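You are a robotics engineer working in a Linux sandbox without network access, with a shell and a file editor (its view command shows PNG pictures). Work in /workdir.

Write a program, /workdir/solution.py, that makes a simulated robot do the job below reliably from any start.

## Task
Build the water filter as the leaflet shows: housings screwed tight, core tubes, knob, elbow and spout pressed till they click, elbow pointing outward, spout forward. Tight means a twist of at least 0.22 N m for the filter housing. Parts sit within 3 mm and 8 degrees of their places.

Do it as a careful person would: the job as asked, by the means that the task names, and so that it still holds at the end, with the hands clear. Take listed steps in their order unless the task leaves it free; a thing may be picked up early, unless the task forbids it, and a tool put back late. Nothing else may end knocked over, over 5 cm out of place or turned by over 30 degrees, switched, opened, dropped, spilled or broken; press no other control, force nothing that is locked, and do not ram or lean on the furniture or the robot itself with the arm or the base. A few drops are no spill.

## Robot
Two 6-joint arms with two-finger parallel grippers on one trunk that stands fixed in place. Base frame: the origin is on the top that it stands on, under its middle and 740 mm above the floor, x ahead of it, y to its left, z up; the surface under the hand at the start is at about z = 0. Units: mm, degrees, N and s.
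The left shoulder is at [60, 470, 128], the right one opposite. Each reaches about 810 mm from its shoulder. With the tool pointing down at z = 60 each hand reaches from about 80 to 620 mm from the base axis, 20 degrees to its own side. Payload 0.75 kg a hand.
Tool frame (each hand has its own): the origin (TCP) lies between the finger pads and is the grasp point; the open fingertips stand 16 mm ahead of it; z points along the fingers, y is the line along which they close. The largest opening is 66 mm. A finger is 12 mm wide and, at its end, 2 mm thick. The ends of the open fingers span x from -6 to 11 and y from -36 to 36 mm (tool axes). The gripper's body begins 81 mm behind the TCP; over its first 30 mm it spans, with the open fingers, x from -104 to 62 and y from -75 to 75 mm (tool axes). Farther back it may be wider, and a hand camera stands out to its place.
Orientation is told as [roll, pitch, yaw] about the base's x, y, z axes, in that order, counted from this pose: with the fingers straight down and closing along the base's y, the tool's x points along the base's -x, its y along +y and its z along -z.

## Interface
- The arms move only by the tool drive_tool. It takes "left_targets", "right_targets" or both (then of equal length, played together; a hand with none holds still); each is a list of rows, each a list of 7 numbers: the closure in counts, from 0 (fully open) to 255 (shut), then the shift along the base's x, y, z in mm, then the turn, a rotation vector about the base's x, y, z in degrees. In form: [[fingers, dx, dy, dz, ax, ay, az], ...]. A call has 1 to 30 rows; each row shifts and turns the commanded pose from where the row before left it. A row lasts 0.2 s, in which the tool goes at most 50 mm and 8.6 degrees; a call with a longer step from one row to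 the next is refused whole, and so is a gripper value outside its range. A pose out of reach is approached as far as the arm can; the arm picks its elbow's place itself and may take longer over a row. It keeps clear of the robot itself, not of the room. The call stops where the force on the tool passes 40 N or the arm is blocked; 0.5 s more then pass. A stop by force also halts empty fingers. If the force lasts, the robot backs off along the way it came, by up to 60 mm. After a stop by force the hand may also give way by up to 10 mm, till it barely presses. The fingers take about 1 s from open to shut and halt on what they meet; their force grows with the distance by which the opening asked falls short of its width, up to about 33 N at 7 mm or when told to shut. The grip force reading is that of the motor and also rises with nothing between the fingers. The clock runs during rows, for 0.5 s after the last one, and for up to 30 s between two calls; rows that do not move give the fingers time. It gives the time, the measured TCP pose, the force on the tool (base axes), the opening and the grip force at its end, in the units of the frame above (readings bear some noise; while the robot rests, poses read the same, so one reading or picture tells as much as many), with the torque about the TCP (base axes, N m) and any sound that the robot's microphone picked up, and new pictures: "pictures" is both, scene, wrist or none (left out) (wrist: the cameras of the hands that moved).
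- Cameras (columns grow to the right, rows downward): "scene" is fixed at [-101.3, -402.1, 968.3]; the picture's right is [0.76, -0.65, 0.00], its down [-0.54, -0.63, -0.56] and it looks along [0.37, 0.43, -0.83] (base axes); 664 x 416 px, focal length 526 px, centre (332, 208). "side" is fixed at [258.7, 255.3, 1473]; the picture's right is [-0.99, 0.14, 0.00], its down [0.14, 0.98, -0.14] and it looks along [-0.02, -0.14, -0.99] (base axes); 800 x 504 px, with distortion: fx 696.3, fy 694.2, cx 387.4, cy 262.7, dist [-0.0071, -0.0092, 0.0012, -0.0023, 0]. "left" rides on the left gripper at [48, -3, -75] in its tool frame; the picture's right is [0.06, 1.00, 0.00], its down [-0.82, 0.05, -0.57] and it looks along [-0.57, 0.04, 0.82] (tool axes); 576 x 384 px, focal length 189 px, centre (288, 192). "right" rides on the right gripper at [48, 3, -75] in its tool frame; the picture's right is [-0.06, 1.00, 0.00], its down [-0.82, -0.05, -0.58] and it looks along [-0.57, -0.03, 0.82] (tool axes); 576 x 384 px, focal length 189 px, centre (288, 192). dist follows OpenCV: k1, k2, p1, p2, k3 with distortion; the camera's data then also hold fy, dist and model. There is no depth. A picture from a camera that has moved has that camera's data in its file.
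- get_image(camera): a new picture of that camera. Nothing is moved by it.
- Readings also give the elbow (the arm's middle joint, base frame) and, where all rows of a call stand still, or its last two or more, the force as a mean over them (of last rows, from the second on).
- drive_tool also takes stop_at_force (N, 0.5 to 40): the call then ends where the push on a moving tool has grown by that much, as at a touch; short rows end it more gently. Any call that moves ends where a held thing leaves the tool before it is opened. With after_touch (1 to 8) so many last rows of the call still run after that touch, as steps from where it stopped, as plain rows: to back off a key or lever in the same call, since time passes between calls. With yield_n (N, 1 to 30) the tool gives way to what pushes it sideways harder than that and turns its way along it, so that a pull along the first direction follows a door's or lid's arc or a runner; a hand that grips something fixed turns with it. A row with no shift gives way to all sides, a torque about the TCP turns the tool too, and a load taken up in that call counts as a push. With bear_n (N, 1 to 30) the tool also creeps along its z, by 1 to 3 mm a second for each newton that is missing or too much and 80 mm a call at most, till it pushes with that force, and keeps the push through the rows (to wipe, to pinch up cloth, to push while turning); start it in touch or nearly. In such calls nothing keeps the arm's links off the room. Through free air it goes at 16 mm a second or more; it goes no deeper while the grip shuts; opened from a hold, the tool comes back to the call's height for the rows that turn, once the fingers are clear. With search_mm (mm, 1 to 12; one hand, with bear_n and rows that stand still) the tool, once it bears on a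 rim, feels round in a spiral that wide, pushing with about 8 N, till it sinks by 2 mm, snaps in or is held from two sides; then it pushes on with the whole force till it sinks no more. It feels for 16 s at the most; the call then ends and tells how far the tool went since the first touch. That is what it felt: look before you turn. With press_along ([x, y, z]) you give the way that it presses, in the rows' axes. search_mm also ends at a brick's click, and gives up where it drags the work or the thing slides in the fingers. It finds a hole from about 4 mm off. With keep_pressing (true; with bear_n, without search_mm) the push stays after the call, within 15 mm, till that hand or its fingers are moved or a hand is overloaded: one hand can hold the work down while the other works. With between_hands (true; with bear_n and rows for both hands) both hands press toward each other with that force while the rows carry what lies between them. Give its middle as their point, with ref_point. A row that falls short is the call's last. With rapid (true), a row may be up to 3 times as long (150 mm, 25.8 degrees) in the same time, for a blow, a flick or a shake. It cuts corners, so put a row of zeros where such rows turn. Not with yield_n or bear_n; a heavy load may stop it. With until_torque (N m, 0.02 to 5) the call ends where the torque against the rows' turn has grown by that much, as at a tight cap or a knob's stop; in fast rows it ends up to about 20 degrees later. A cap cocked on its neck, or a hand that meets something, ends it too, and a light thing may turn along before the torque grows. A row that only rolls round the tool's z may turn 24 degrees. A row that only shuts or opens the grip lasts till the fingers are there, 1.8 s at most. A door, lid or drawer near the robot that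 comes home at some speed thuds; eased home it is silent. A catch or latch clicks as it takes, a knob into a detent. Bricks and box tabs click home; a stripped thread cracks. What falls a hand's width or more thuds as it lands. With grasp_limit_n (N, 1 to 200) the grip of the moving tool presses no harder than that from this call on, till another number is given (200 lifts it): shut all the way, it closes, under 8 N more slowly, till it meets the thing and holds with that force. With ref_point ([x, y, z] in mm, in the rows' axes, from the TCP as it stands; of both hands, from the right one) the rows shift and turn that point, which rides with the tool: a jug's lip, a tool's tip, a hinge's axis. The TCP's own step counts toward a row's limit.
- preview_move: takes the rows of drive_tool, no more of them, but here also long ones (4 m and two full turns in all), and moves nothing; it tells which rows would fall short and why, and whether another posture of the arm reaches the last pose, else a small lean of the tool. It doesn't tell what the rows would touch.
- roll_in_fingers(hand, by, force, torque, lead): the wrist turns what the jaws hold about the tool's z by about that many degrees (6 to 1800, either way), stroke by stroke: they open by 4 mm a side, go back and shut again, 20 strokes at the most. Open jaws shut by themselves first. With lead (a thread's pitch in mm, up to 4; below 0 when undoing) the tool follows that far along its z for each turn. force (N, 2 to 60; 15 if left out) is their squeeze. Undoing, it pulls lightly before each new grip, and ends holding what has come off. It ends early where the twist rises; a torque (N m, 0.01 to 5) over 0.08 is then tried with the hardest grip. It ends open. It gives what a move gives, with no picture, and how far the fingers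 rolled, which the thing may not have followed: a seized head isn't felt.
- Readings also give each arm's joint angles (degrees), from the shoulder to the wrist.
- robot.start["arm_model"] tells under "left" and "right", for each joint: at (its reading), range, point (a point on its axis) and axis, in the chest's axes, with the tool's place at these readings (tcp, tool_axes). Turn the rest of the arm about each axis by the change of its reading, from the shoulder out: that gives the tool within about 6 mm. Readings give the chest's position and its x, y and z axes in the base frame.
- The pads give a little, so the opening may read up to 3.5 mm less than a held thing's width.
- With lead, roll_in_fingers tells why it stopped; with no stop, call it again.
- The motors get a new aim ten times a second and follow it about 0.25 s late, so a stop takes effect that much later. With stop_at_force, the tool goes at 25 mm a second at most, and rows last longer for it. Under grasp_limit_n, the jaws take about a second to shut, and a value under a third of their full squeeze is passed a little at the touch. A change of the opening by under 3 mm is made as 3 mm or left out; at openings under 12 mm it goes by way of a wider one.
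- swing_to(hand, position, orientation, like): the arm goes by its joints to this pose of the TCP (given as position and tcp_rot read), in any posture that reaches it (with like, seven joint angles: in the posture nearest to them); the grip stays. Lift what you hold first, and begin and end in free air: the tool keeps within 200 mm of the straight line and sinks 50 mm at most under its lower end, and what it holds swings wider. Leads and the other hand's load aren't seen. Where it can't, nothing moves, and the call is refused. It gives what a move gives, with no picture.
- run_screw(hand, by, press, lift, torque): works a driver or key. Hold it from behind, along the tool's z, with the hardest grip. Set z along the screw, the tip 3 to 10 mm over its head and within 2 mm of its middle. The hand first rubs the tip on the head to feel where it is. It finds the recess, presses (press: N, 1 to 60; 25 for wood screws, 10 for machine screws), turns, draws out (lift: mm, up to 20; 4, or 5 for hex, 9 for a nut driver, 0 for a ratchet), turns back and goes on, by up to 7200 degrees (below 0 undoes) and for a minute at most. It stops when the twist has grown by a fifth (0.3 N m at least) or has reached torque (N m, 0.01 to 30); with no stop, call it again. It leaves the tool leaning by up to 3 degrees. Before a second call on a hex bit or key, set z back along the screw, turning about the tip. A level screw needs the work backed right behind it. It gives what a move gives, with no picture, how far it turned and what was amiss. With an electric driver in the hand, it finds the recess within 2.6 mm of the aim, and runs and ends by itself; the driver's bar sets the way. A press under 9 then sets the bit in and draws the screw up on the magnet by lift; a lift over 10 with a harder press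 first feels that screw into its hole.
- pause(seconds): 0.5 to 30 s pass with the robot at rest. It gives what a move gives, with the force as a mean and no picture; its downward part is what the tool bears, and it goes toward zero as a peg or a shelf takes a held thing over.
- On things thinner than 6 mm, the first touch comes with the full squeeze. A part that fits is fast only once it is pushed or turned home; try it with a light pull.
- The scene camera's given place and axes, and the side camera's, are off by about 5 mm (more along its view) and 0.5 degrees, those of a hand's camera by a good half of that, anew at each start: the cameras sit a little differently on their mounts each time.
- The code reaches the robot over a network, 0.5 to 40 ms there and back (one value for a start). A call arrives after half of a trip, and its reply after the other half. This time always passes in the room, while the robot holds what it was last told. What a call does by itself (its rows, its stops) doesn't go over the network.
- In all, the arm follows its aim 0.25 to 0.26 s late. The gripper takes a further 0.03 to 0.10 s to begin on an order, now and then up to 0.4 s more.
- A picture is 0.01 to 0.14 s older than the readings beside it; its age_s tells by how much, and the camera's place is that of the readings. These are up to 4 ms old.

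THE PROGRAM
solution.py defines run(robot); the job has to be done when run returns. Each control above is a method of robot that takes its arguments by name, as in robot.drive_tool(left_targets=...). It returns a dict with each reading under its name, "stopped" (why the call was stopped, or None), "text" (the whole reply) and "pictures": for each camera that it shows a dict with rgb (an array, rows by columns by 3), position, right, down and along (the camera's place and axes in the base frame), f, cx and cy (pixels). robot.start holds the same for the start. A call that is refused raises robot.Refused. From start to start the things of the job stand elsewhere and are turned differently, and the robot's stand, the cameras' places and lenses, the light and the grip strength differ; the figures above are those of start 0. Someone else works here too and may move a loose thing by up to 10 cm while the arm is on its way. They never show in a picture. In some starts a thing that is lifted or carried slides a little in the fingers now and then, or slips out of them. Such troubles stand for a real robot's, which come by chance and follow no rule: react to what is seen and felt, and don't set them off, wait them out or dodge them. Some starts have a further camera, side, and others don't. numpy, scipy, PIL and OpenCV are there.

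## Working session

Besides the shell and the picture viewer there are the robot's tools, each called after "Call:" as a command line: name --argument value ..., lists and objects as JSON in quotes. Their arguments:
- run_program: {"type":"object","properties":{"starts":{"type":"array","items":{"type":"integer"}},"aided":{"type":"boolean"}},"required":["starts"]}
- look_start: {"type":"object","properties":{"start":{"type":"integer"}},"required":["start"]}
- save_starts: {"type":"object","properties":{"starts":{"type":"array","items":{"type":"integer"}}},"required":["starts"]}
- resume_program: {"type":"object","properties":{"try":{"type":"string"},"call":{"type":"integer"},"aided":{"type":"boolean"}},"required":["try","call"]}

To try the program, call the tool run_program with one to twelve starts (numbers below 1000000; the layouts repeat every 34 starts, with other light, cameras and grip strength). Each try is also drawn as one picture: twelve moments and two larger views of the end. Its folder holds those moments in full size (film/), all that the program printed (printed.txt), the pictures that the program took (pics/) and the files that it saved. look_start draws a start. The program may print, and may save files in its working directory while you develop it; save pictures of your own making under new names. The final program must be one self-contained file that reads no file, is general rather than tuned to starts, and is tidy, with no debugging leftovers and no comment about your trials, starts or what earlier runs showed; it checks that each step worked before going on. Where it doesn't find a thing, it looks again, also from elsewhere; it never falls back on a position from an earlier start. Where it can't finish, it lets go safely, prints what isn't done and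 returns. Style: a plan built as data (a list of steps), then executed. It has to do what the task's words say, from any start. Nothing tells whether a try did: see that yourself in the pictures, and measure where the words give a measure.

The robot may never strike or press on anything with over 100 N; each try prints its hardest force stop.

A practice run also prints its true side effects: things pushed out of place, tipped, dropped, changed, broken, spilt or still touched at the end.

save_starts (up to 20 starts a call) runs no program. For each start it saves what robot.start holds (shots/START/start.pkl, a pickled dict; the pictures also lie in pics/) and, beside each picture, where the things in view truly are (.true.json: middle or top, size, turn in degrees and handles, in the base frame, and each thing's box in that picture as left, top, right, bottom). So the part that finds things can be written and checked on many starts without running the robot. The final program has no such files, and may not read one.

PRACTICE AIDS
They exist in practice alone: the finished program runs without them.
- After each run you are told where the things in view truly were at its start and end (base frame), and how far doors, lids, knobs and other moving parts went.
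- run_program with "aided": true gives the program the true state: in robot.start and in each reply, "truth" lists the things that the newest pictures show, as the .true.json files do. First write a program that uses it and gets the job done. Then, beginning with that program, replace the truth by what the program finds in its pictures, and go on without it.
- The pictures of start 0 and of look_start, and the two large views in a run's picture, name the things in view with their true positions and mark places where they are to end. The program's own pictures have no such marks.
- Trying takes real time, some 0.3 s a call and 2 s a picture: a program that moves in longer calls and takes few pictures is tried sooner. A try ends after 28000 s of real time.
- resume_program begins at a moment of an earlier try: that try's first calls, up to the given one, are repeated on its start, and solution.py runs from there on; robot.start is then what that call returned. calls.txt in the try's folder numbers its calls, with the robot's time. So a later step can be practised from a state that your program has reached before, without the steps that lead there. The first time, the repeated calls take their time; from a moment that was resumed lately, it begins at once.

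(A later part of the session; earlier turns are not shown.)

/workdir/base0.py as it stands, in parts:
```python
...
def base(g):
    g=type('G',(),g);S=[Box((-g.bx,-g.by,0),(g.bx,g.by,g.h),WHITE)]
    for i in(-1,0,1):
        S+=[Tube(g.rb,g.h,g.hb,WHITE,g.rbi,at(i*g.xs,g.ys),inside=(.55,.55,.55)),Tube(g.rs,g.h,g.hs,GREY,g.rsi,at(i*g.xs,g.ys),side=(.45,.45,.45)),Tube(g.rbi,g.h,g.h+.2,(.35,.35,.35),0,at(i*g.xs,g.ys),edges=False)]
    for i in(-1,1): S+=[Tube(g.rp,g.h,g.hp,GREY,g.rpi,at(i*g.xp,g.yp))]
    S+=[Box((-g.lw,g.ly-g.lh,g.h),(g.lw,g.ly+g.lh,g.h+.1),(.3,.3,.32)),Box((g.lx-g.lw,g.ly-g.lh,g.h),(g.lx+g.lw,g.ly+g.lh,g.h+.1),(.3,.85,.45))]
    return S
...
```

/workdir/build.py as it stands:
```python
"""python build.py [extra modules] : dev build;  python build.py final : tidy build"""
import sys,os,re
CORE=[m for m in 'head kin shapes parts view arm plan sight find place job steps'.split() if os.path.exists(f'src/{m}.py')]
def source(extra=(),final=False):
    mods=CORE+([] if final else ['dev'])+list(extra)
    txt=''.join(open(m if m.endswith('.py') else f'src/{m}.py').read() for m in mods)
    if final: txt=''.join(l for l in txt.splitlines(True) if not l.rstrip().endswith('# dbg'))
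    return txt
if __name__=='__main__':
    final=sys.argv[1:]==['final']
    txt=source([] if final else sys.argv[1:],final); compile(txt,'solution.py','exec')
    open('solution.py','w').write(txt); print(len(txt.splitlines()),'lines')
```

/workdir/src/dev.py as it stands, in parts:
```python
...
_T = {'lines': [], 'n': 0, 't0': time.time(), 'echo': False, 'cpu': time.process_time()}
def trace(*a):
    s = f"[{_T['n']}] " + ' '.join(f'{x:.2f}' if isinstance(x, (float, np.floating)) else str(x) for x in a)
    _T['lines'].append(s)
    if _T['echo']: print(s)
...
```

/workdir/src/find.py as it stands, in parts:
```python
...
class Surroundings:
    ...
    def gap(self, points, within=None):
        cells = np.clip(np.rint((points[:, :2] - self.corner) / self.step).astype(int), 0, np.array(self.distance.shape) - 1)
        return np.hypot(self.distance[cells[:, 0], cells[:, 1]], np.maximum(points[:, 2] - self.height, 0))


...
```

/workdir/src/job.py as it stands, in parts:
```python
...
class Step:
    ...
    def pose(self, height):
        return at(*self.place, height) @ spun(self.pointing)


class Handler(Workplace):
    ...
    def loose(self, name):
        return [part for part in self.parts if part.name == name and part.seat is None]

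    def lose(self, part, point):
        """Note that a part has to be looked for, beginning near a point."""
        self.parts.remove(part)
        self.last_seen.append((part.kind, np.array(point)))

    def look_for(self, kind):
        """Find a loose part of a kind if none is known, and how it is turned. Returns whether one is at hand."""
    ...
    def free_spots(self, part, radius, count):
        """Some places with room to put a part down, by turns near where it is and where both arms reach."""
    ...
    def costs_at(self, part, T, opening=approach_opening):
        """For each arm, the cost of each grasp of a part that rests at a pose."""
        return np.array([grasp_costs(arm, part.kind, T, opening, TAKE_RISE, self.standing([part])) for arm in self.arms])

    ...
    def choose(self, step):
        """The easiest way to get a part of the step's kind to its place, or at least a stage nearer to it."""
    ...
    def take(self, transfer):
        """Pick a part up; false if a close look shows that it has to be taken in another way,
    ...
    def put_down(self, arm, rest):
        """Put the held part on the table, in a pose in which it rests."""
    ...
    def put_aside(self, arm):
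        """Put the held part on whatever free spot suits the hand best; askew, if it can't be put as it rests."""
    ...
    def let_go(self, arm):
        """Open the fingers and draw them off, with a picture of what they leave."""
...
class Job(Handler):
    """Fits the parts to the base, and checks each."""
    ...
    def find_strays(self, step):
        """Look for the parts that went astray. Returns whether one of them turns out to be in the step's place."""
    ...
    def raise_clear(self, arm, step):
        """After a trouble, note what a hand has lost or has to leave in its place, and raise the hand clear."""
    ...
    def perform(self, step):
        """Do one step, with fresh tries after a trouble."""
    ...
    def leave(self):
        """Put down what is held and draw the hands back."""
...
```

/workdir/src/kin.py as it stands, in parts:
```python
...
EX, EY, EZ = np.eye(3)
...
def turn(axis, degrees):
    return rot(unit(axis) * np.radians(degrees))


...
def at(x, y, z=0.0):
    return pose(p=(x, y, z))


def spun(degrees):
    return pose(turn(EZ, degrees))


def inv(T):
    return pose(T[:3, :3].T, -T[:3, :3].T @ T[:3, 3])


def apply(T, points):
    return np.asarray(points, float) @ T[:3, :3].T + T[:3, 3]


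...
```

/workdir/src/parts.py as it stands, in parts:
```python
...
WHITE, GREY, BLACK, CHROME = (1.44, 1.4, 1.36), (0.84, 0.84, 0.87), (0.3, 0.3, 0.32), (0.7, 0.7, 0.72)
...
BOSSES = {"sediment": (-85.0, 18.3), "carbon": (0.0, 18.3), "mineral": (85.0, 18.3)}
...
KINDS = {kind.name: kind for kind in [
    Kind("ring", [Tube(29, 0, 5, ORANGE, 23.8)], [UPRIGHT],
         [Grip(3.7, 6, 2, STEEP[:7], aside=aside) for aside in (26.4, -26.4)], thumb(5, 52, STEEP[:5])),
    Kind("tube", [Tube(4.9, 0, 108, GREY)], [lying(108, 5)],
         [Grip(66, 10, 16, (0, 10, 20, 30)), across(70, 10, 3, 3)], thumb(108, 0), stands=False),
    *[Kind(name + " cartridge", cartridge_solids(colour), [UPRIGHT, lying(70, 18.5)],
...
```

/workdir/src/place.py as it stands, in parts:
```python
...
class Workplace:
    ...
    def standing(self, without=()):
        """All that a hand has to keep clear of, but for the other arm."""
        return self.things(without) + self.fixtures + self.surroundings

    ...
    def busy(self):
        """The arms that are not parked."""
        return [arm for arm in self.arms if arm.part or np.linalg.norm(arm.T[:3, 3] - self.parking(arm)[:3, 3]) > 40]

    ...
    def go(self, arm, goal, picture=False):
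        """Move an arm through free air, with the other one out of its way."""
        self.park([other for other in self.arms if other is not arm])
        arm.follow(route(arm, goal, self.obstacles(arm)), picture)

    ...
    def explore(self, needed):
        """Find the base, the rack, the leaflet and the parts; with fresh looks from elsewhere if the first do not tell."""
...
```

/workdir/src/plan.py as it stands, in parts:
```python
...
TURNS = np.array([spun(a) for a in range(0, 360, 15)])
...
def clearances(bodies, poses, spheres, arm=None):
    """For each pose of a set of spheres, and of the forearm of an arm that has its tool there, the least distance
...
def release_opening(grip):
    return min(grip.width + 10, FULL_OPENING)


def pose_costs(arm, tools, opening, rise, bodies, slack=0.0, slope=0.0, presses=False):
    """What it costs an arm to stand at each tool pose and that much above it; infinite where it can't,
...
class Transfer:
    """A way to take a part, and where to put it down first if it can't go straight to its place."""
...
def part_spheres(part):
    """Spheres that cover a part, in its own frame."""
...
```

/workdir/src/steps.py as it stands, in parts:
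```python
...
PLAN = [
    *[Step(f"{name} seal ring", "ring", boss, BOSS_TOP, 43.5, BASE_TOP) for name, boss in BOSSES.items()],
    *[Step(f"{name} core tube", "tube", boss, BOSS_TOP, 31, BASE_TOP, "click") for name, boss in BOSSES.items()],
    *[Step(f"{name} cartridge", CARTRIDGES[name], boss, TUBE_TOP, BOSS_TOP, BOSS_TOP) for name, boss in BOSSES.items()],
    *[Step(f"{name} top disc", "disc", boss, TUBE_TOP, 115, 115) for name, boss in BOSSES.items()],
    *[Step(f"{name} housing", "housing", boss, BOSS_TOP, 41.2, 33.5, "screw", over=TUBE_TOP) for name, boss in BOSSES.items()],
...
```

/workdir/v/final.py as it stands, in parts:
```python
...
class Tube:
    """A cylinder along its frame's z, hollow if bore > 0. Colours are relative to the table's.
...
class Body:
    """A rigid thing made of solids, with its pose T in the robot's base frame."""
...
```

Call:
run_program --starts '[170,190,137,138,139,140,142,145,146,147]'

```text
start 170: the program ran to its end; ended at 273 s after 68 calls; force stops 0; side effects: none; picture: runs/039_start170/film.png
truly, at the start (base frame, mm): filter base middle [308.0, 10.0, 29.0], turned -90.0 degrees; seal ring middle [205.0, 358.0, 19.0], turned -80.0 degrees; white cartridge middle [268.0, -252.0, 35.0], turned 70.0 degrees; top disc middle [431.0, -78.0, 8.0], turned -8.0 degrees; seal ring middle [298.0, 375.0, 19.0], turned -80.0 degrees; black cartridge middle [478.0, -140.0, 35.0], turned 0.0 degrees; top disc middle [150.0, -1.0, 8.0], turned 37.0 degrees; seal ring middle [392.0, 391.0, 19.0], turned -80.0 degrees; green cartridge middle [189.0, -149.0, 35.0], turned 152.0 degrees; top disc middle [440.0, 6.0, 8.0], turned 3.0 degrees; inlet strainer middle [451.0, -393.0, 9.0], turned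 -61.0 degrees; check valve middle [485.0, -49.0, 9.0], turned 33.0 degrees; core tube middle [205.0, 269.0, 62.0], turned -80.0 degrees; filter housing middle [71.0, -149.0, 28.0], turned -92.0 degrees; core tube middle [260.0, 279.0, 62.0], turned -80.0 degrees; filter housing middle [376.0, -306.0, 28.0], turned -26.0 degrees
truly, at the end (base frame, mm): filter base middle [308.0, 10.0, 29.0], turned -90.0 degrees; seal ring middle [205.0, 358.0, 19.0], turned -80.0 degrees; white cartridge middle [268.0, -252.0, 35.0], turned 70.0 degrees; top disc middle [431.0, -78.0, 8.0], turned -8.0 degrees; seal ring middle [298.0, 375.0, 19.0], turned -80.0 degrees; black cartridge middle [478.0, -140.0, 35.0], turned 0.0 degrees; top disc middle [150.0, -1.0, 8.0], turned 37.0 degrees; seal ring middle [392.0, 391.0, 19.0], turned -80.0 degrees; green cartridge middle [189.0, -149.0, 35.0], turned 152.0 degrees; top disc middle [440.0, 6.0, 8.0], turned 3.0 degrees; inlet strainer middle [451.0, -393.0, 9.0], turned -61.0 degrees; check valve middle [485.0, -49.0, 9.0], turned 33.0 degrees; core tube middle [205.0, 269.0, 62.0], turned -80.0 degrees; filter housing middle [71.0, -149.0, 28.0], turned -92.0 degrees; core tube middle [260.0, 279.0, 62.0], turned -80.0 degrees; filter housing middle [376.0, -306.0, 28.0], turned -26.0 degrees
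Traceback (most recent call last):
  File "solution.py", line 2663, in run
    try: main(rec)
         ~~~~^^^^^
  File "solution.py", line 2685, in main
    arm = job.fetch(step); part = arm.part
  File "solution.py", line 2513, in fetch
    transfer = self.look_for(KINDS[step.kind]) and self.choose(step)
               ~~~~~~~~~~~~~^^^^^^^^^^^^^^^^^^
  File "solution.py", line 1919, in look_for
    raise Failure(f"no {kind.name} is to be seen")
<run_path>.Failure: no spout is to be seen

calls 68 real 263 cpu 60

start 190: the program ran to its end; ended at 152 s after 53 calls; force stops 0; side effects: filter spout is still touched; picture: runs/039_start190/film.png
truly, at the start (base frame, mm): filter base middle [317.0, 18.0, 29.0], turned -89.0 degrees; seal ring middle [172.0, 335.0, 19.0], turned -77.0 degrees; white cartridge middle [306.0, -243.0, 35.0], turned -179.0 degrees; top disc middle [467.0, -8.0, 8.0], turned 0.0 degrees; seal ring middle [265.0, 356.0, 19.0], turned -77.0 degrees; black cartridge middle [238.0, -202.0, 35.0], turned -90.0 degrees; top disc middle [444.0, 70.0, 8.0], turned 122.0 degrees; seal ring middle [357.0, 377.0, 19.0], turned -77.0 degrees; green cartridge middle [180.0, 65.0, 35.0], turned -179.0 degrees; top disc middle [477.0, 226.0, 8.0], turned -151.0 degrees; inlet strainer middle [412.0, -134.0, 9.0], turned 102.0 degrees; check valve middle [487.0, -80.0, 9.0], turned 111.0 degrees; core tube middle [177.0, 247.0, 62.0], turned -77.0 degrees; filter housing middle [133.0, -188.0, 28.0], turned 30.0 degrees; core tube middle [230.0, 259.0, 62.0], turned -77.0 degrees; filter housing middle [417.0, -231.0, 28.0], turned 11.0 degrees
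truly, at the end (base frame, mm): filter base middle [317.0, 18.0, 29.0], turned -89.0 degrees; seal ring middle [172.0, 335.0, 19.0], turned -77.0 degrees; white cartridge middle [306.0, -243.0, 35.0], turned -179.0 degrees; top disc middle [467.0, -8.0, 8.0], turned 0.0 degrees; seal ring middle [265.0, 356.0, 19.0], turned -77.0 degrees; black cartridge middle [238.0, -202.0, 35.0], turned -90.0 degrees; top disc middle [444.0, 70.0, 8.0], turned 122.0 degrees; seal ring middle [357.0, 377.0, 19.0], turned -77.0 degrees; green cartridge middle [180.0, 65.0, 35.0], turned -179.0 degrees; top disc middle [477.0, 226.0, 8.0], turned -151.0 degrees; inlet strainer middle [412.0, -134.0, 9.0], turned 102.0 degrees; check valve middle [487.0, -80.0, 9.0], turned 111.0 degrees; core tube middle [177.0, 247.0, 62.0], turned -77.0 degrees; filter housing middle [133.0, -188.0, 28.0], turned 30.0 degrees; core tube middle [230.0, 259.0, 62.0], turned -77.0 degrees; filter housing middle [417.0, -231.0, 28.0], turned 11.0 degrees
no drop
calls 53 real 155 cpu 26

start 137: the program ran to its end; ended at 175 s after 60 calls; force stops 0; side effects: none; picture: runs/039_start137/film.png
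truly, at the start (base frame, mm): filter base middle [322.0, 69.0, 29.0], turned -85.0 degrees; seal ring middle [234.0, 398.0, 19.0], turned -82.0 degrees; white cartridge middle [178.0, 39.0, 35.0], turned 36.0 degrees; top disc middle [112.0, 156.0, 8.0], turned -80.0 degrees; seal ring middle [328.0, 411.0, 19.0], turned -82.0 degrees; black cartridge middle [292.0, -140.0, 35.0], turned 172.0 degrees; top disc middle [475.0, 92.0, 8.0], turned -173.0 degrees; seal ring middle [422.0, 423.0, 19.0], turned -82.0 degrees; green cartridge middle [102.0, 23.0, 35.0], turned -105.0 degrees; top disc middle [472.0, -21.0, 8.0], turned -135.0 degrees; inlet strainer middle [217.0, -66.0, 9.0], turned -86.0 degrees; check valve middle [426.0, -84.0, 9.0], turned -67.0 degrees; core tube middle [231.0, 310.0, 62.0], turned -82.0 degrees; filter housing middle [141.0, -204.0, 28.0], turned -177.0 degrees; core tube middle [286.0, 317.0, 62.0], turned -82.0 degrees; filter housing middle [357.0, -229.0, 28.0], turned 88.0 degrees
truly, at the end (base frame, mm): filter base middle [322.0, 69.0, 29.0], turned -85.0 degrees; seal ring middle [234.0, 398.0, 19.0], turned -82.0 degrees; white cartridge middle [178.0, 39.0, 35.0], turned 36.0 degrees; top disc middle [112.0, 156.0, 8.0], turned -80.0 degrees; seal ring middle [328.0, 411.0, 19.0], turned -82.0 degrees; black cartridge middle [292.0, -140.0, 35.0], turned 172.0 degrees; top disc middle [475.0, 92.0, 8.0], turned -173.0 degrees; seal ring middle [422.0, 423.0, 19.0], turned -82.0 degrees; green cartridge middle [102.0, 23.0, 35.0], turned -105.0 degrees; top disc middle [472.0, -21.0, 8.0], turned -135.0 degrees; inlet strainer middle [217.0, -66.0, 9.0], turned -86.0 degrees; check valve middle [426.0, -84.0,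 9.0], turned -67.0 degrees; core tube middle [231.0, 310.0, 62.0], turned -82.0 degrees; filter housing middle [141.0, -204.0, 28.0], turned -177.0 degrees; core tube middle [286.0, 317.0, 62.0], turned -82.0 degrees; filter housing middle [357.0, -229.0, 28.0], turned 88.0 degrees
Traceback (most recent call last):
  File "solution.py", line 2663, in run
    try: main(rec)
         ~~~~^^^^^
  File "solution.py", line 2685, in main
    arm = job.fetch(step); part = arm.part
  File "solution.py", line 2514, in fetch
    if transfer and self.take(transfer):
                    ~~~~~~~~~^^^^^^^^^^
  File "solution.py", line 2085, in take
    arm.follow(arm.line(at(0, 0, 35) @ arm.T, 10), picture=True, free=False)
    ~~~~~~~~~~^^^^^^^^^^^^^^^^^^^^^^^^^^^^^^^^^^^^^^^^^^^^^^^^^^^^^^^^^^^^^^
  File "solution.py", line 815, in follow
    self.play(commands, picture, still=int(picture))
    ~~~~~~~~~^^^^^^^^^^^^^^^^^^^^^^^^^^^^^^^^^^^^^^^
  File "solution.py", line 776, in play
    raise Interrupted(reply["stopped"])
<run_path>.Interrupted: stopped in row 6 (right hand): the held thing left the tool; the commanded pose is now the measured one

calls 60 real 194 cpu 30

start 138: the program ran to its end; ended at 161 s after 54 calls; force stops 0; side effects: filter spout is still touched; picture: runs/039_start138/film.png
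truly, at the start (base frame, mm): filter base middle [308.0, 10.0, 29.0], turned -90.0 degrees; seal ring middle [278.0, 332.0, 19.0], turned -90.0 degrees; white cartridge middle [108.0, -163.0, 35.0], turned -164.0 degrees; top disc middle [586.0, 259.0, 8.0], turned -104.0 degrees; seal ring middle [373.0, 332.0, 19.0], turned -90.0 degrees; black cartridge middle [438.0, -363.0, 35.0], turned 57.0 degrees; top disc middle [416.0, 71.0, 8.0], turned -17.0 degrees; seal ring middle [468.0, 332.0, 19.0], turned -90.0 degrees; green cartridge middle [486.0, -274.0, 35.0], turned 163.0 degrees; top disc middle [185.0, -13.0, 8.0], turned 28.0 degrees; inlet strainer middle [364.0, -385.0, 9.0], turned -155.0 degrees; check valve middle [224.0, -185.0, 9.0], turned 159.0 degrees; core tube middle [263.0, 245.0, 62.0], turned -90.0 degrees; filter housing middle [178.0, -348.0, 28.0], turned 132.0 degrees; core tube middle [318.0, 245.0, 62.0], turned -90.0 degrees; filter housing middle [349.0, -264.0, 28.0], turned 98.0 degrees
truly, at the end (base frame, mm): filter base middle [308.0, 10.0, 29.0], turned -90.0 degrees; seal ring middle [278.0, 332.0, 19.0], turned -90.0 degrees; white cartridge middle [108.0, -163.0, 35.0], turned -164.0 degrees; top disc middle [586.0, 259.0, 8.0], turned -104.0 degrees; seal ring middle [373.0, 332.0, 19.0], turned -90.0 degrees; black cartridge middle [438.0, -363.0, 35.0], turned 57.0 degrees; top disc middle [416.0, 71.0, 8.0], turned -17.0 degrees; seal ring middle [468.0, 332.0, 19.0], turned -90.0 degrees; green cartridge middle [486.0, -274.0, 35.0], turned 163.0 degrees; top disc middle [185.0, -13.0, 8.0], turned 28.0 degrees; inlet strainer middle [364.0, -385.0, 9.0], turned -155.0 degrees; check valve middle [224.0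, -185.0, 9.0], turned 159.0 degrees; core tube middle [263.0, 245.0, 62.0], turned -90.0 degrees; filter housing middle [178.0, -348.0, 28.0], turned 132.0 degrees; core tube middle [318.0, 245.0, 62.0], turned -90.0 degrees; filter housing middle [349.0, -264.0, 28.0], turned 98.0 degrees
no drop
calls 54 real 168 cpu 26

start 139: the program ran to its end; ended at 121 s after 41 calls; force stops 0; side effects: none; picture: runs/039_start139/film.png
truly, at the start (base frame, mm): filter base middle [299.0, 13.0, 29.0], turned -90.0 degrees; seal ring middle [278.0, 332.0, 19.0], turned -90.0 degrees; white cartridge middle [182.0, -358.0, 35.0], turned 137.0 degrees; top disc middle [122.0, 348.0, 8.0], turned -21.0 degrees; seal ring middle [373.0, 332.0, 19.0], turned -90.0 degrees; black cartridge middle [184.0, -90.0, 35.0], turned 109.0 degrees; top disc middle [433.0, 105.0, 8.0], turned -44.0 degrees; seal ring middle [468.0, 332.0, 19.0], turned -90.0 degrees; green cartridge middle [127.0, 0.0, 35.0], turned 146.0 degrees; top disc middle [435.0, -129.0, 8.0], turned 180.0 degrees; inlet strainer middle [543.0, -245.0, 9.0], turned 57.0 degrees; check valve middle [503.0, 150.0, 9.0], turned -79.0 degrees; core tube middle [263.0, 245.0, 62.0], turned -90.0 degrees; filter housing middle [175.0, -281.0, 28.0], turned 178.0 degrees; core tube middle [318.0, 245.0, 62.0], turned -90.0 degrees; filter housing middle [299.0, -275.0, 28.0], turned -87.0 degrees
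truly, at the end (base frame, mm): filter base middle [299.0, 13.0, 29.0], turned -90.0 degrees; seal ring middle [278.0, 332.0, 19.0], turned -90.0 degrees; white cartridge middle [182.0, -358.0, 35.0], turned 137.0 degrees; top disc middle [122.0, 348.0, 8.0], turned -21.0 degrees; seal ring middle [373.0, 332.0, 19.0], turned -90.0 degrees; black cartridge middle [184.0, -90.0, 35.0], turned 109.0 degrees; top disc middle [433.0, 105.0, 8.0], turned -44.0 degrees; seal ring middle [468.0, 332.0, 19.0], turned -90.0 degrees; green cartridge middle [127.0, 0.0, 35.0], turned 146.0 degrees; top disc middle [435.0, -129.0, 8.0], turned 180.0 degrees; inlet strainer middle [543.0, -245.0, 9.0], turned 57.0 degrees; check valve middle [503.0, 150.0, 9.0], turned -79.0 degrees; core tube middle [263.0, 245.0, 62.0], turned -90.0 degrees; filter housing middle [175.0, -281.0, 28.0], turned 178.0 degrees; core tube middle [318.0, 245.0, 62.0], turned -90.0 degrees; filter housing middle [299.0, -275.0, 28.0], turned -87.0 degrees
Traceback (most recent call last):
  File "solution.py", line 2663, in run
    try: main(rec)
         ~~~~^^^^^
  File "solution.py", line 2685, in main
    arm = job.fetch(step); part = arm.part
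  File "solution.py", line 2514, in fetch
    if transfer and self.take(transfer):
                    ~~~~~~~~~^^^^^^^^^^
  File "solution.py", line 2081, in take
    raise Failure(f"the fingers missed the {part.name}")
<run_path>.Failure: the fingers missed the spout

calls 41 real 133 cpu 22

start 140: the program ran to its end; ended at 180 s after 68 calls; force stops 0; side effects: filter spout is still touched; picture: runs/039_start140/film.png
truly, at the start (base frame, mm): filter base middle [253.0, 17.0, 29.0], turned -98.0 degrees; seal ring middle [228.0, 332.0, 19.0], turned -90.0 degrees; white cartridge middle [384.0, -119.0, 35.0], turned 75.0 degrees; top disc middle [508.0, 287.0, 8.0], turned 82.0 degrees; seal ring middle [323.0, 332.0, 19.0], turned -90.0 degrees; black cartridge middle [410.0, -206.0, 35.0], turned 30.0 degrees; top disc middle [407.0, 61.0, 8.0], turned 162.0 degrees; seal ring middle [418.0, 332.0, 19.0], turned -90.0 degrees; green cartridge middle [49.0, -147.0, 35.0], turned 77.0 degrees; top disc middle [306.0, -200.0, 8.0], turned 156.0 degrees; inlet strainer middle [87.0, -26.0, 9.0], turned -73.0 degrees; check valve middle [142.0, -206.0, 9.0], turned 116.0 degrees; core tube middle [213.0, 245.0, 62.0], turned -90.0 degrees; filter housing middle [123.0, -286.0, 28.0], turned 103.0 degrees; core tube middle [268.0, 245.0, 62.0], turned -90.0 degrees; filter housing middle [509.0, -298.0, 28.0], turned 88.0 degrees
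truly, at the end (base frame, mm): filter base middle [253.0, 17.0, 29.0], turned -98.0 degrees; seal ring middle [228.0, 332.0, 19.0], turned -90.0 degrees; white cartridge middle [384.0, -119.0, 35.0], turned 75.0 degrees; top disc middle [508.0, 287.0, 8.0], turned 82.0 degrees; seal ring middle [323.0, 332.0, 19.0], turned -90.0 degrees; black cartridge middle [410.0, -206.0, 35.0], turned 30.0 degrees; top disc middle [407.0, 61.0, 8.0], turned 162.0 degrees; seal ring middle [418.0, 332.0, 19.0], turned -90.0 degrees; green cartridge middle [49.0, -147.0, 35.0], turned 77.0 degrees; top disc middle [306.0, -200.0, 8.0], turned 156.0 degrees; inlet strainer middle [87.0, -26.0, 9.0], turned -73.0 degrees; check valve middle [142.0, -206.0, 9.0], turned 116.0 degrees; core tube middle [213.0, 245.0, 62.0], turned -90.0 degrees; filter housing middle [123.0, -286.0, 28.0], turned 103.0 degrees; core tube middle [268.0, 245.0, 62.0], turned -90.0 degrees; filter housing middle [509.0, -298.0, 28.0], turned 88.0 degrees
no drop
calls 68 real 188 cpu 28

start 142: the program ran to its end; ended at 166 s after 62 calls; force stops 0; side effects: filter spout is still touched; picture: runs/039_start142/film.png
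truly, at the start (base frame, mm): filter base middle [236.0, -53.0, 29.0], turned 2.0 degrees; seal ring middle [243.0, 334.0, 19.0], turned -98.0 degrees; white cartridge middle [301.0, -173.0, 35.0], turned 84.0 degrees; top disc middle [270.0, 116.0, 8.0], turned 55.0 degrees; seal ring middle [338.0, 321.0, 19.0], turned -98.0 degrees; black cartridge middle [462.0, -108.0, 35.0], turned -110.0 degrees; top disc middle [419.0, 137.0, 8.0], turned -82.0 degrees; seal ring middle [432.0, 308.0, 19.0], turned -98.0 degrees; green cartridge middle [379.0, -267.0, 35.0], turned -138.0 degrees; top disc middle [379.0, 64.0, 8.0], turned -23.0 degrees; inlet strainer middle [213.0, 111.0, 9.0], turned 54.0 degrees; check valve middle [449.0, -333.0, 9.0], turned -163.0 degrees; core tube middle [217.0, 250.0, 62.0], turned -98.0 degrees; filter housing middle [177.0, -258.0, 28.0], turned -158.0 degrees; core tube middle [271.0, 242.0, 62.0], turned -98.0 degrees; filter housing middle [333.0, -352.0, 28.0], turned 176.0 degrees
truly, at the end (base frame, mm): filter base middle [236.0, -53.0, 29.0], turned 2.0 degrees; seal ring middle [243.0, 334.0, 19.0], turned -98.0 degrees; white cartridge middle [301.0, -173.0, 35.0], turned 84.0 degrees; top disc middle [270.0, 116.0, 8.0], turned 55.0 degrees; seal ring middle [338.0, 321.0, 19.0], turned -98.0 degrees; black cartridge middle [462.0, -108.0, 35.0], turned -110.0 degrees; top disc middle [419.0, 137.0, 8.0], turned -82.0 degrees; seal ring middle [432.0, 308.0, 19.0], turned -98.0 degrees; green cartridge middle [379.0, -267.0, 35.0], turned -138.0 degrees; top disc middle [379.0, 64.0, 8.0], turned -23.0 degrees; inlet strainer middle [213.0, 111.0, 9.0], turned 54.0 degrees; check valve middle [449.0, -333.0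, 9.0], turned -163.0 degrees; core tube middle [217.0, 250.0, 62.0], turned -98.0 degrees; filter housing middle [177.0, -258.0, 28.0], turned -158.0 degrees; core tube middle [271.0, 242.0, 62.0], turned -98.0 degrees; filter housing middle [333.0, -352.0, 28.0], turned 176.0 degrees
no drop
calls 62 real 172 cpu 26

start 145: the program ran to its end; ended at 153 s after 49 calls; force stops 0; side effects: filter spout is still touched; picture: runs/039_start145/film.png
truly, at the start (base frame, mm): filter base middle [250.0, 48.0, 29.0], turned -92.0 degrees; seal ring middle [228.0, 382.0, 19.0], turned -90.0 degrees; white cartridge middle [374.0, -119.0, 35.0], turned -31.0 degrees; top disc middle [407.0, 208.0, 8.0], turned 13.0 degrees; seal ring middle [323.0, 382.0, 19.0], turned -90.0 degrees; black cartridge middle [75.0, -72.0, 35.0], turned 133.0 degrees; top disc middle [367.0, 97.0, 8.0], turned -100.0 degrees; seal ring middle [418.0, 382.0, 19.0], turned -90.0 degrees; green cartridge middle [337.0, -199.0, 35.0], turned -87.0 degrees; top disc middle [387.0, 3.0, 8.0], turned -167.0 degrees; inlet strainer middle [124.0, 4.0, 9.0], turned -19.0 degrees; check valve middle [422.0, 60.0, 9.0], turned 0.0 degrees; core tube middle [213.0, 295.0, 62.0], turned -90.0 degrees; filter housing middle [107.0, -314.0, 28.0], turned -167.0 degrees; core tube middle [268.0, 295.0, 62.0], turned -90.0 degrees; filter housing middle [251.0, -291.0, 28.0], turned -115.0 degrees
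truly, at the end (base frame, mm): filter base middle [250.0, 48.0, 29.0], turned -92.0 degrees; seal ring middle [228.0, 382.0, 19.0], turned -90.0 degrees; white cartridge middle [374.0, -119.0, 35.0], turned -31.0 degrees; top disc middle [407.0, 208.0, 8.0], turned 13.0 degrees; seal ring middle [323.0, 382.0, 19.0], turned -90.0 degrees; black cartridge middle [75.0, -72.0, 35.0], turned 133.0 degrees; top disc middle [367.0, 97.0, 8.0], turned -100.0 degrees; seal ring middle [418.0, 382.0, 19.0], turned -90.0 degrees; green cartridge middle [337.0, -199.0, 35.0], turned -87.0 degrees; top disc middle [387.0, 3.0, 8.0], turned -167.0 degrees; inlet strainer middle [124.0, 4.0, 9.0], turned -19.0 degrees; check valve middle [422.0, 60.0, 9.0], turned 0.0 degrees; core tube middle [213.0, 295.0, 62.0], turned -90.0 degrees; filter housing middle [107.0, -314.0, 28.0], turned -167.0 degrees; core tube middle [268.0, 295.0, 62.0], turned -90.0 degrees; filter housing middle [251.0, -291.0, 28.0], turned -115.0 degrees
no drop
calls 49 real 166 cpu 25

start 146: the program ran to its end; ended at 117 s after 38 calls; force stops 0; side effects: filter spout is still touched; picture: runs/039_start146/film.png
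truly, at the start (base frame, mm): filter base middle [239.0, 105.0, 29.0], turned -80.0 degrees; seal ring middle [278.0, 432.0, 19.0], turned -90.0 degrees; white cartridge middle [328.0, -126.0, 35.0], turned 14.0 degrees; top disc middle [510.0, 524.0, 8.0], turned -51.0 degrees; seal ring middle [373.0, 432.0, 19.0], turned -90.0 degrees; black cartridge middle [418.0, 155.0, 35.0], turned 179.0 degrees; top disc middle [476.0, -32.0, 8.0], turned -50.0 degrees; seal ring middle [468.0, 432.0, 19.0], turned -90.0 degrees; green cartridge middle [463.0, 82.0, 35.0], turned 124.0 degrees; top disc middle [384.0, -9.0, 8.0], turned -86.0 degrees; inlet strainer middle [457.0, 233.0, 9.0], turned 54.0 degrees; check valve middle [503.0, 233.0, 9.0], turned -119.0 degrees; core tube middle [263.0, 345.0, 62.0], turned -90.0 degrees; filter housing middle [120.0, -181.0, 28.0], turned -152.0 degrees; core tube middle [318.0, 345.0, 62.0], turned -90.0 degrees; filter housing middle [370.0, -229.0, 28.0], turned -138.0 degrees
truly, at the end (base frame, mm): filter base middle [239.0, 105.0, 29.0], turned -80.0 degrees; seal ring middle [279.0, 432.0, 19.0], turned -90.0 degrees; white cartridge middle [328.0, -126.0, 35.0], turned 14.0 degrees; top disc middle [510.0, 524.0, 8.0], turned -51.0 degrees; seal ring middle [374.0, 432.0, 19.0], turned -90.0 degrees; black cartridge middle [418.0, 155.0, 35.0], turned 179.0 degrees; top disc middle [476.0, -32.0, 8.0], turned -50.0 degrees; seal ring middle [469.0, 432.0, 19.0], turned -90.0 degrees; green cartridge middle [463.0, 82.0, 35.0], turned 124.0 degrees; top disc middle [384.0, -9.0, 8.0], turned -86.0 degrees; inlet strainer middle [457.0, 233.0, 9.0], turned 54.0 degrees; check valve middle [503.0, 233.0, 9.0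], turned -119.0 degrees; core tube middle [264.0, 345.0, 62.0], turned -90.0 degrees; filter housing middle [120.0, -181.0, 28.0], turned -152.0 degrees; core tube middle [319.0, 345.0, 62.0], turned -90.0 degrees; filter housing middle [370.0, -229.0, 28.0], turned -138.0 degrees
no drop
calls 38 real 141 cpu 25

start 147: the program ran to its end; ended at 152 s after 51 calls; force stops 0; side effects: filter spout is still touched; picture: runs/039_start147/film.png
truly, at the start (base frame, mm): filter base middle [308.0, 60.0, 29.0], turned -90.0 degrees; seal ring middle [270.0, 395.0, 19.0], turned -90.0 degrees; white cartridge middle [264.0, -215.0, 35.0], turned 3.0 degrees; top disc middle [419.0, 76.0, 8.0], turned -129.0 degrees; seal ring middle [365.0, 395.0, 19.0], turned -90.0 degrees; black cartridge middle [197.0, -45.0, 35.0], turned -121.0 degrees; top disc middle [432.0, -64.0, 8.0], turned 126.0 degrees; seal ring middle [460.0, 396.0, 19.0], turned -90.0 degrees; green cartridge middle [497.0, -304.0, 35.0], turned 128.0 degrees; top disc middle [550.0, -226.0, 8.0], turned 112.0 degrees; inlet strainer middle [388.0, -135.0, 9.0], turned -3.0 degrees; check valve middle [189.0, 63.0, 9.0], turned -40.0 degrees; core tube middle [255.0, 308.0, 62.0], turned -90.0 degrees; filter housing middle [124.0, -58.0, 28.0], turned 118.0 degrees; core tube middle [310.0, 308.0, 62.0], turned -90.0 degrees; filter housing middle [364.0, -251.0, 28.0], turned 95.0 degrees
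truly, at the end (base frame, mm): filter base middle [308.0, 60.0, 29.0], turned -90.0 degrees; seal ring middle [270.0, 395.0, 19.0], turned -90.0 degrees; white cartridge middle [264.0, -215.0, 35.0], turned 3.0 degrees; top disc middle [419.0, 76.0, 8.0], turned -129.0 degrees; seal ring middle [365.0, 395.0, 19.0], turned -90.0 degrees; black cartridge middle [197.0, -45.0, 35.0], turned -121.0 degrees; top disc middle [432.0, -64.0, 8.0], turned 126.0 degrees; seal ring middle [460.0, 396.0, 19.0], turned -90.0 degrees; green cartridge middle [497.0, -304.0, 35.0], turned 128.0 degrees; top disc middle [550.0, -226.0, 8.0], turned 112.0 degrees; inlet strainer middle [388.0, -135.0, 9.0], turned -3.0 degrees; check valve middle [189.0, 63.0, 9.0], turned -40.0 degrees; core tube middle [255.0, 308.0, 62.0], turned -90.0 degrees; filter housing middle [124.0, -58.0, 28.0], turned 118.0 degrees; core tube middle [310.0, 308.0, 62.0], turned -90.0 degrees; filter housing middle [364.0, -251.0, 28.0], turned 95.0 degrees
no drop
calls 51 real 164 cpu 25
```

```bash
cd /workdir && cat > v/drop.py <<'E'


def grab(job, step):
    kind = KINDS['spout']
    for _ in range(7):
        try:
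            job.find_strays(step)
            if not job.look_for(kind): continue
            part = job.loose('spout')[0]
            c = job.costs_at(part, part.T) + kind.grasps.cost
            for r, (g, t) in enumerate(kind.grasps.classes):
                if not g.lying or abs(t) < 60: c[:, r] = np.inf
            c[:, :, [k for k in range(24) if k not in (5, 6, 7, 17, 18, 19)]] = np.inf
            if np.isinf(c.min()):
                t = job.choose(step)
                if job.take(t):
                    if t.stopover is None: job.put_down(t.arm, job.free_spots(part, 60, 2)[1])
                    else: job.put_down(t.arm, t.stopover)
                continue
            a, r, k = np.unravel_index(c.argmin(), c.shape)
            if job.take(Transfer(0, job.arms[a], part, (r, k), None)): return job.arms[a]
        except (Failure, Interrupted) as e:
            print('grab', str(e)[:50])
            for arm in job.busy():
                job.raise_clear(arm, step)
                if arm.part: job.put_aside(arm)


def main(robot):
    job = Job(robot); step = PLAN[-1]; _T['job'] = job
    job.explore(['spout'] + [s.kind for s in PLAN[:-1]])
    rng = np.random.default_rng(int(abs(job.base.T[0, 3]) * 100))
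    arm = grab(job, step)
    if arm is None: print('no grab'); return job.leave()
    part, options = arm.part, []
    held = part_spheres(part)
    for _ in range(600):
        x, side, way = rng.uniform(-150, 150), rng.choice([-1, 1]), rng.choice([0, 180])
        T = job.base.T @ at(x, side * (61.4 + rng.uniform(18.5, 20)), rng.uniform(38, 50)) @ spun(way + rng.uniform(-6, 6)) @ pose(turn(EY, rng.uniform(88, 97)))
        tools = T @ TURNS @ inv(arm.carried)
        c = pose_costs(arm, tools, release_opening(arm.grip), 30, job.standing())
        for k in np.flatnonzero(np.isfinite(c)):
            U = T @ TURNS[k]
            down = at(0, 0, 19 - U[2, 3]) @ U
            near = job.base.gap(apply(down, [(0, 0, 55)]))[0]
            if clearances(job.standing(), U[None], held).min() > 1 and near < 19 and clearances(job.standing(), down[None], held)[:, 1:].min() > -1:
                options.append((c[k] + rng.uniform(0, 6), tools[k]))
    if not options: print('no drop'); job.put_aside(arm); return job.leave()
    job.go(arm, min(options, key=lambda o: o[0])[1])
    job.let_go(arm); job.lose(part, part.middle)
    job.surroundings += [Body('h', [Tube(28.5, 30, 148, WHITE)], job.base.T @ at(*b)) for b in BOSSES.values()]
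    trace('DROPPED'); n = _T['n']
    try: job.perform(step); print('DONE', _T['n'] - n)
    except Failure as e: print('FAILED', e)
    job.leave()
E
python build.py v/drop.py
```

```text
2733 lines
```

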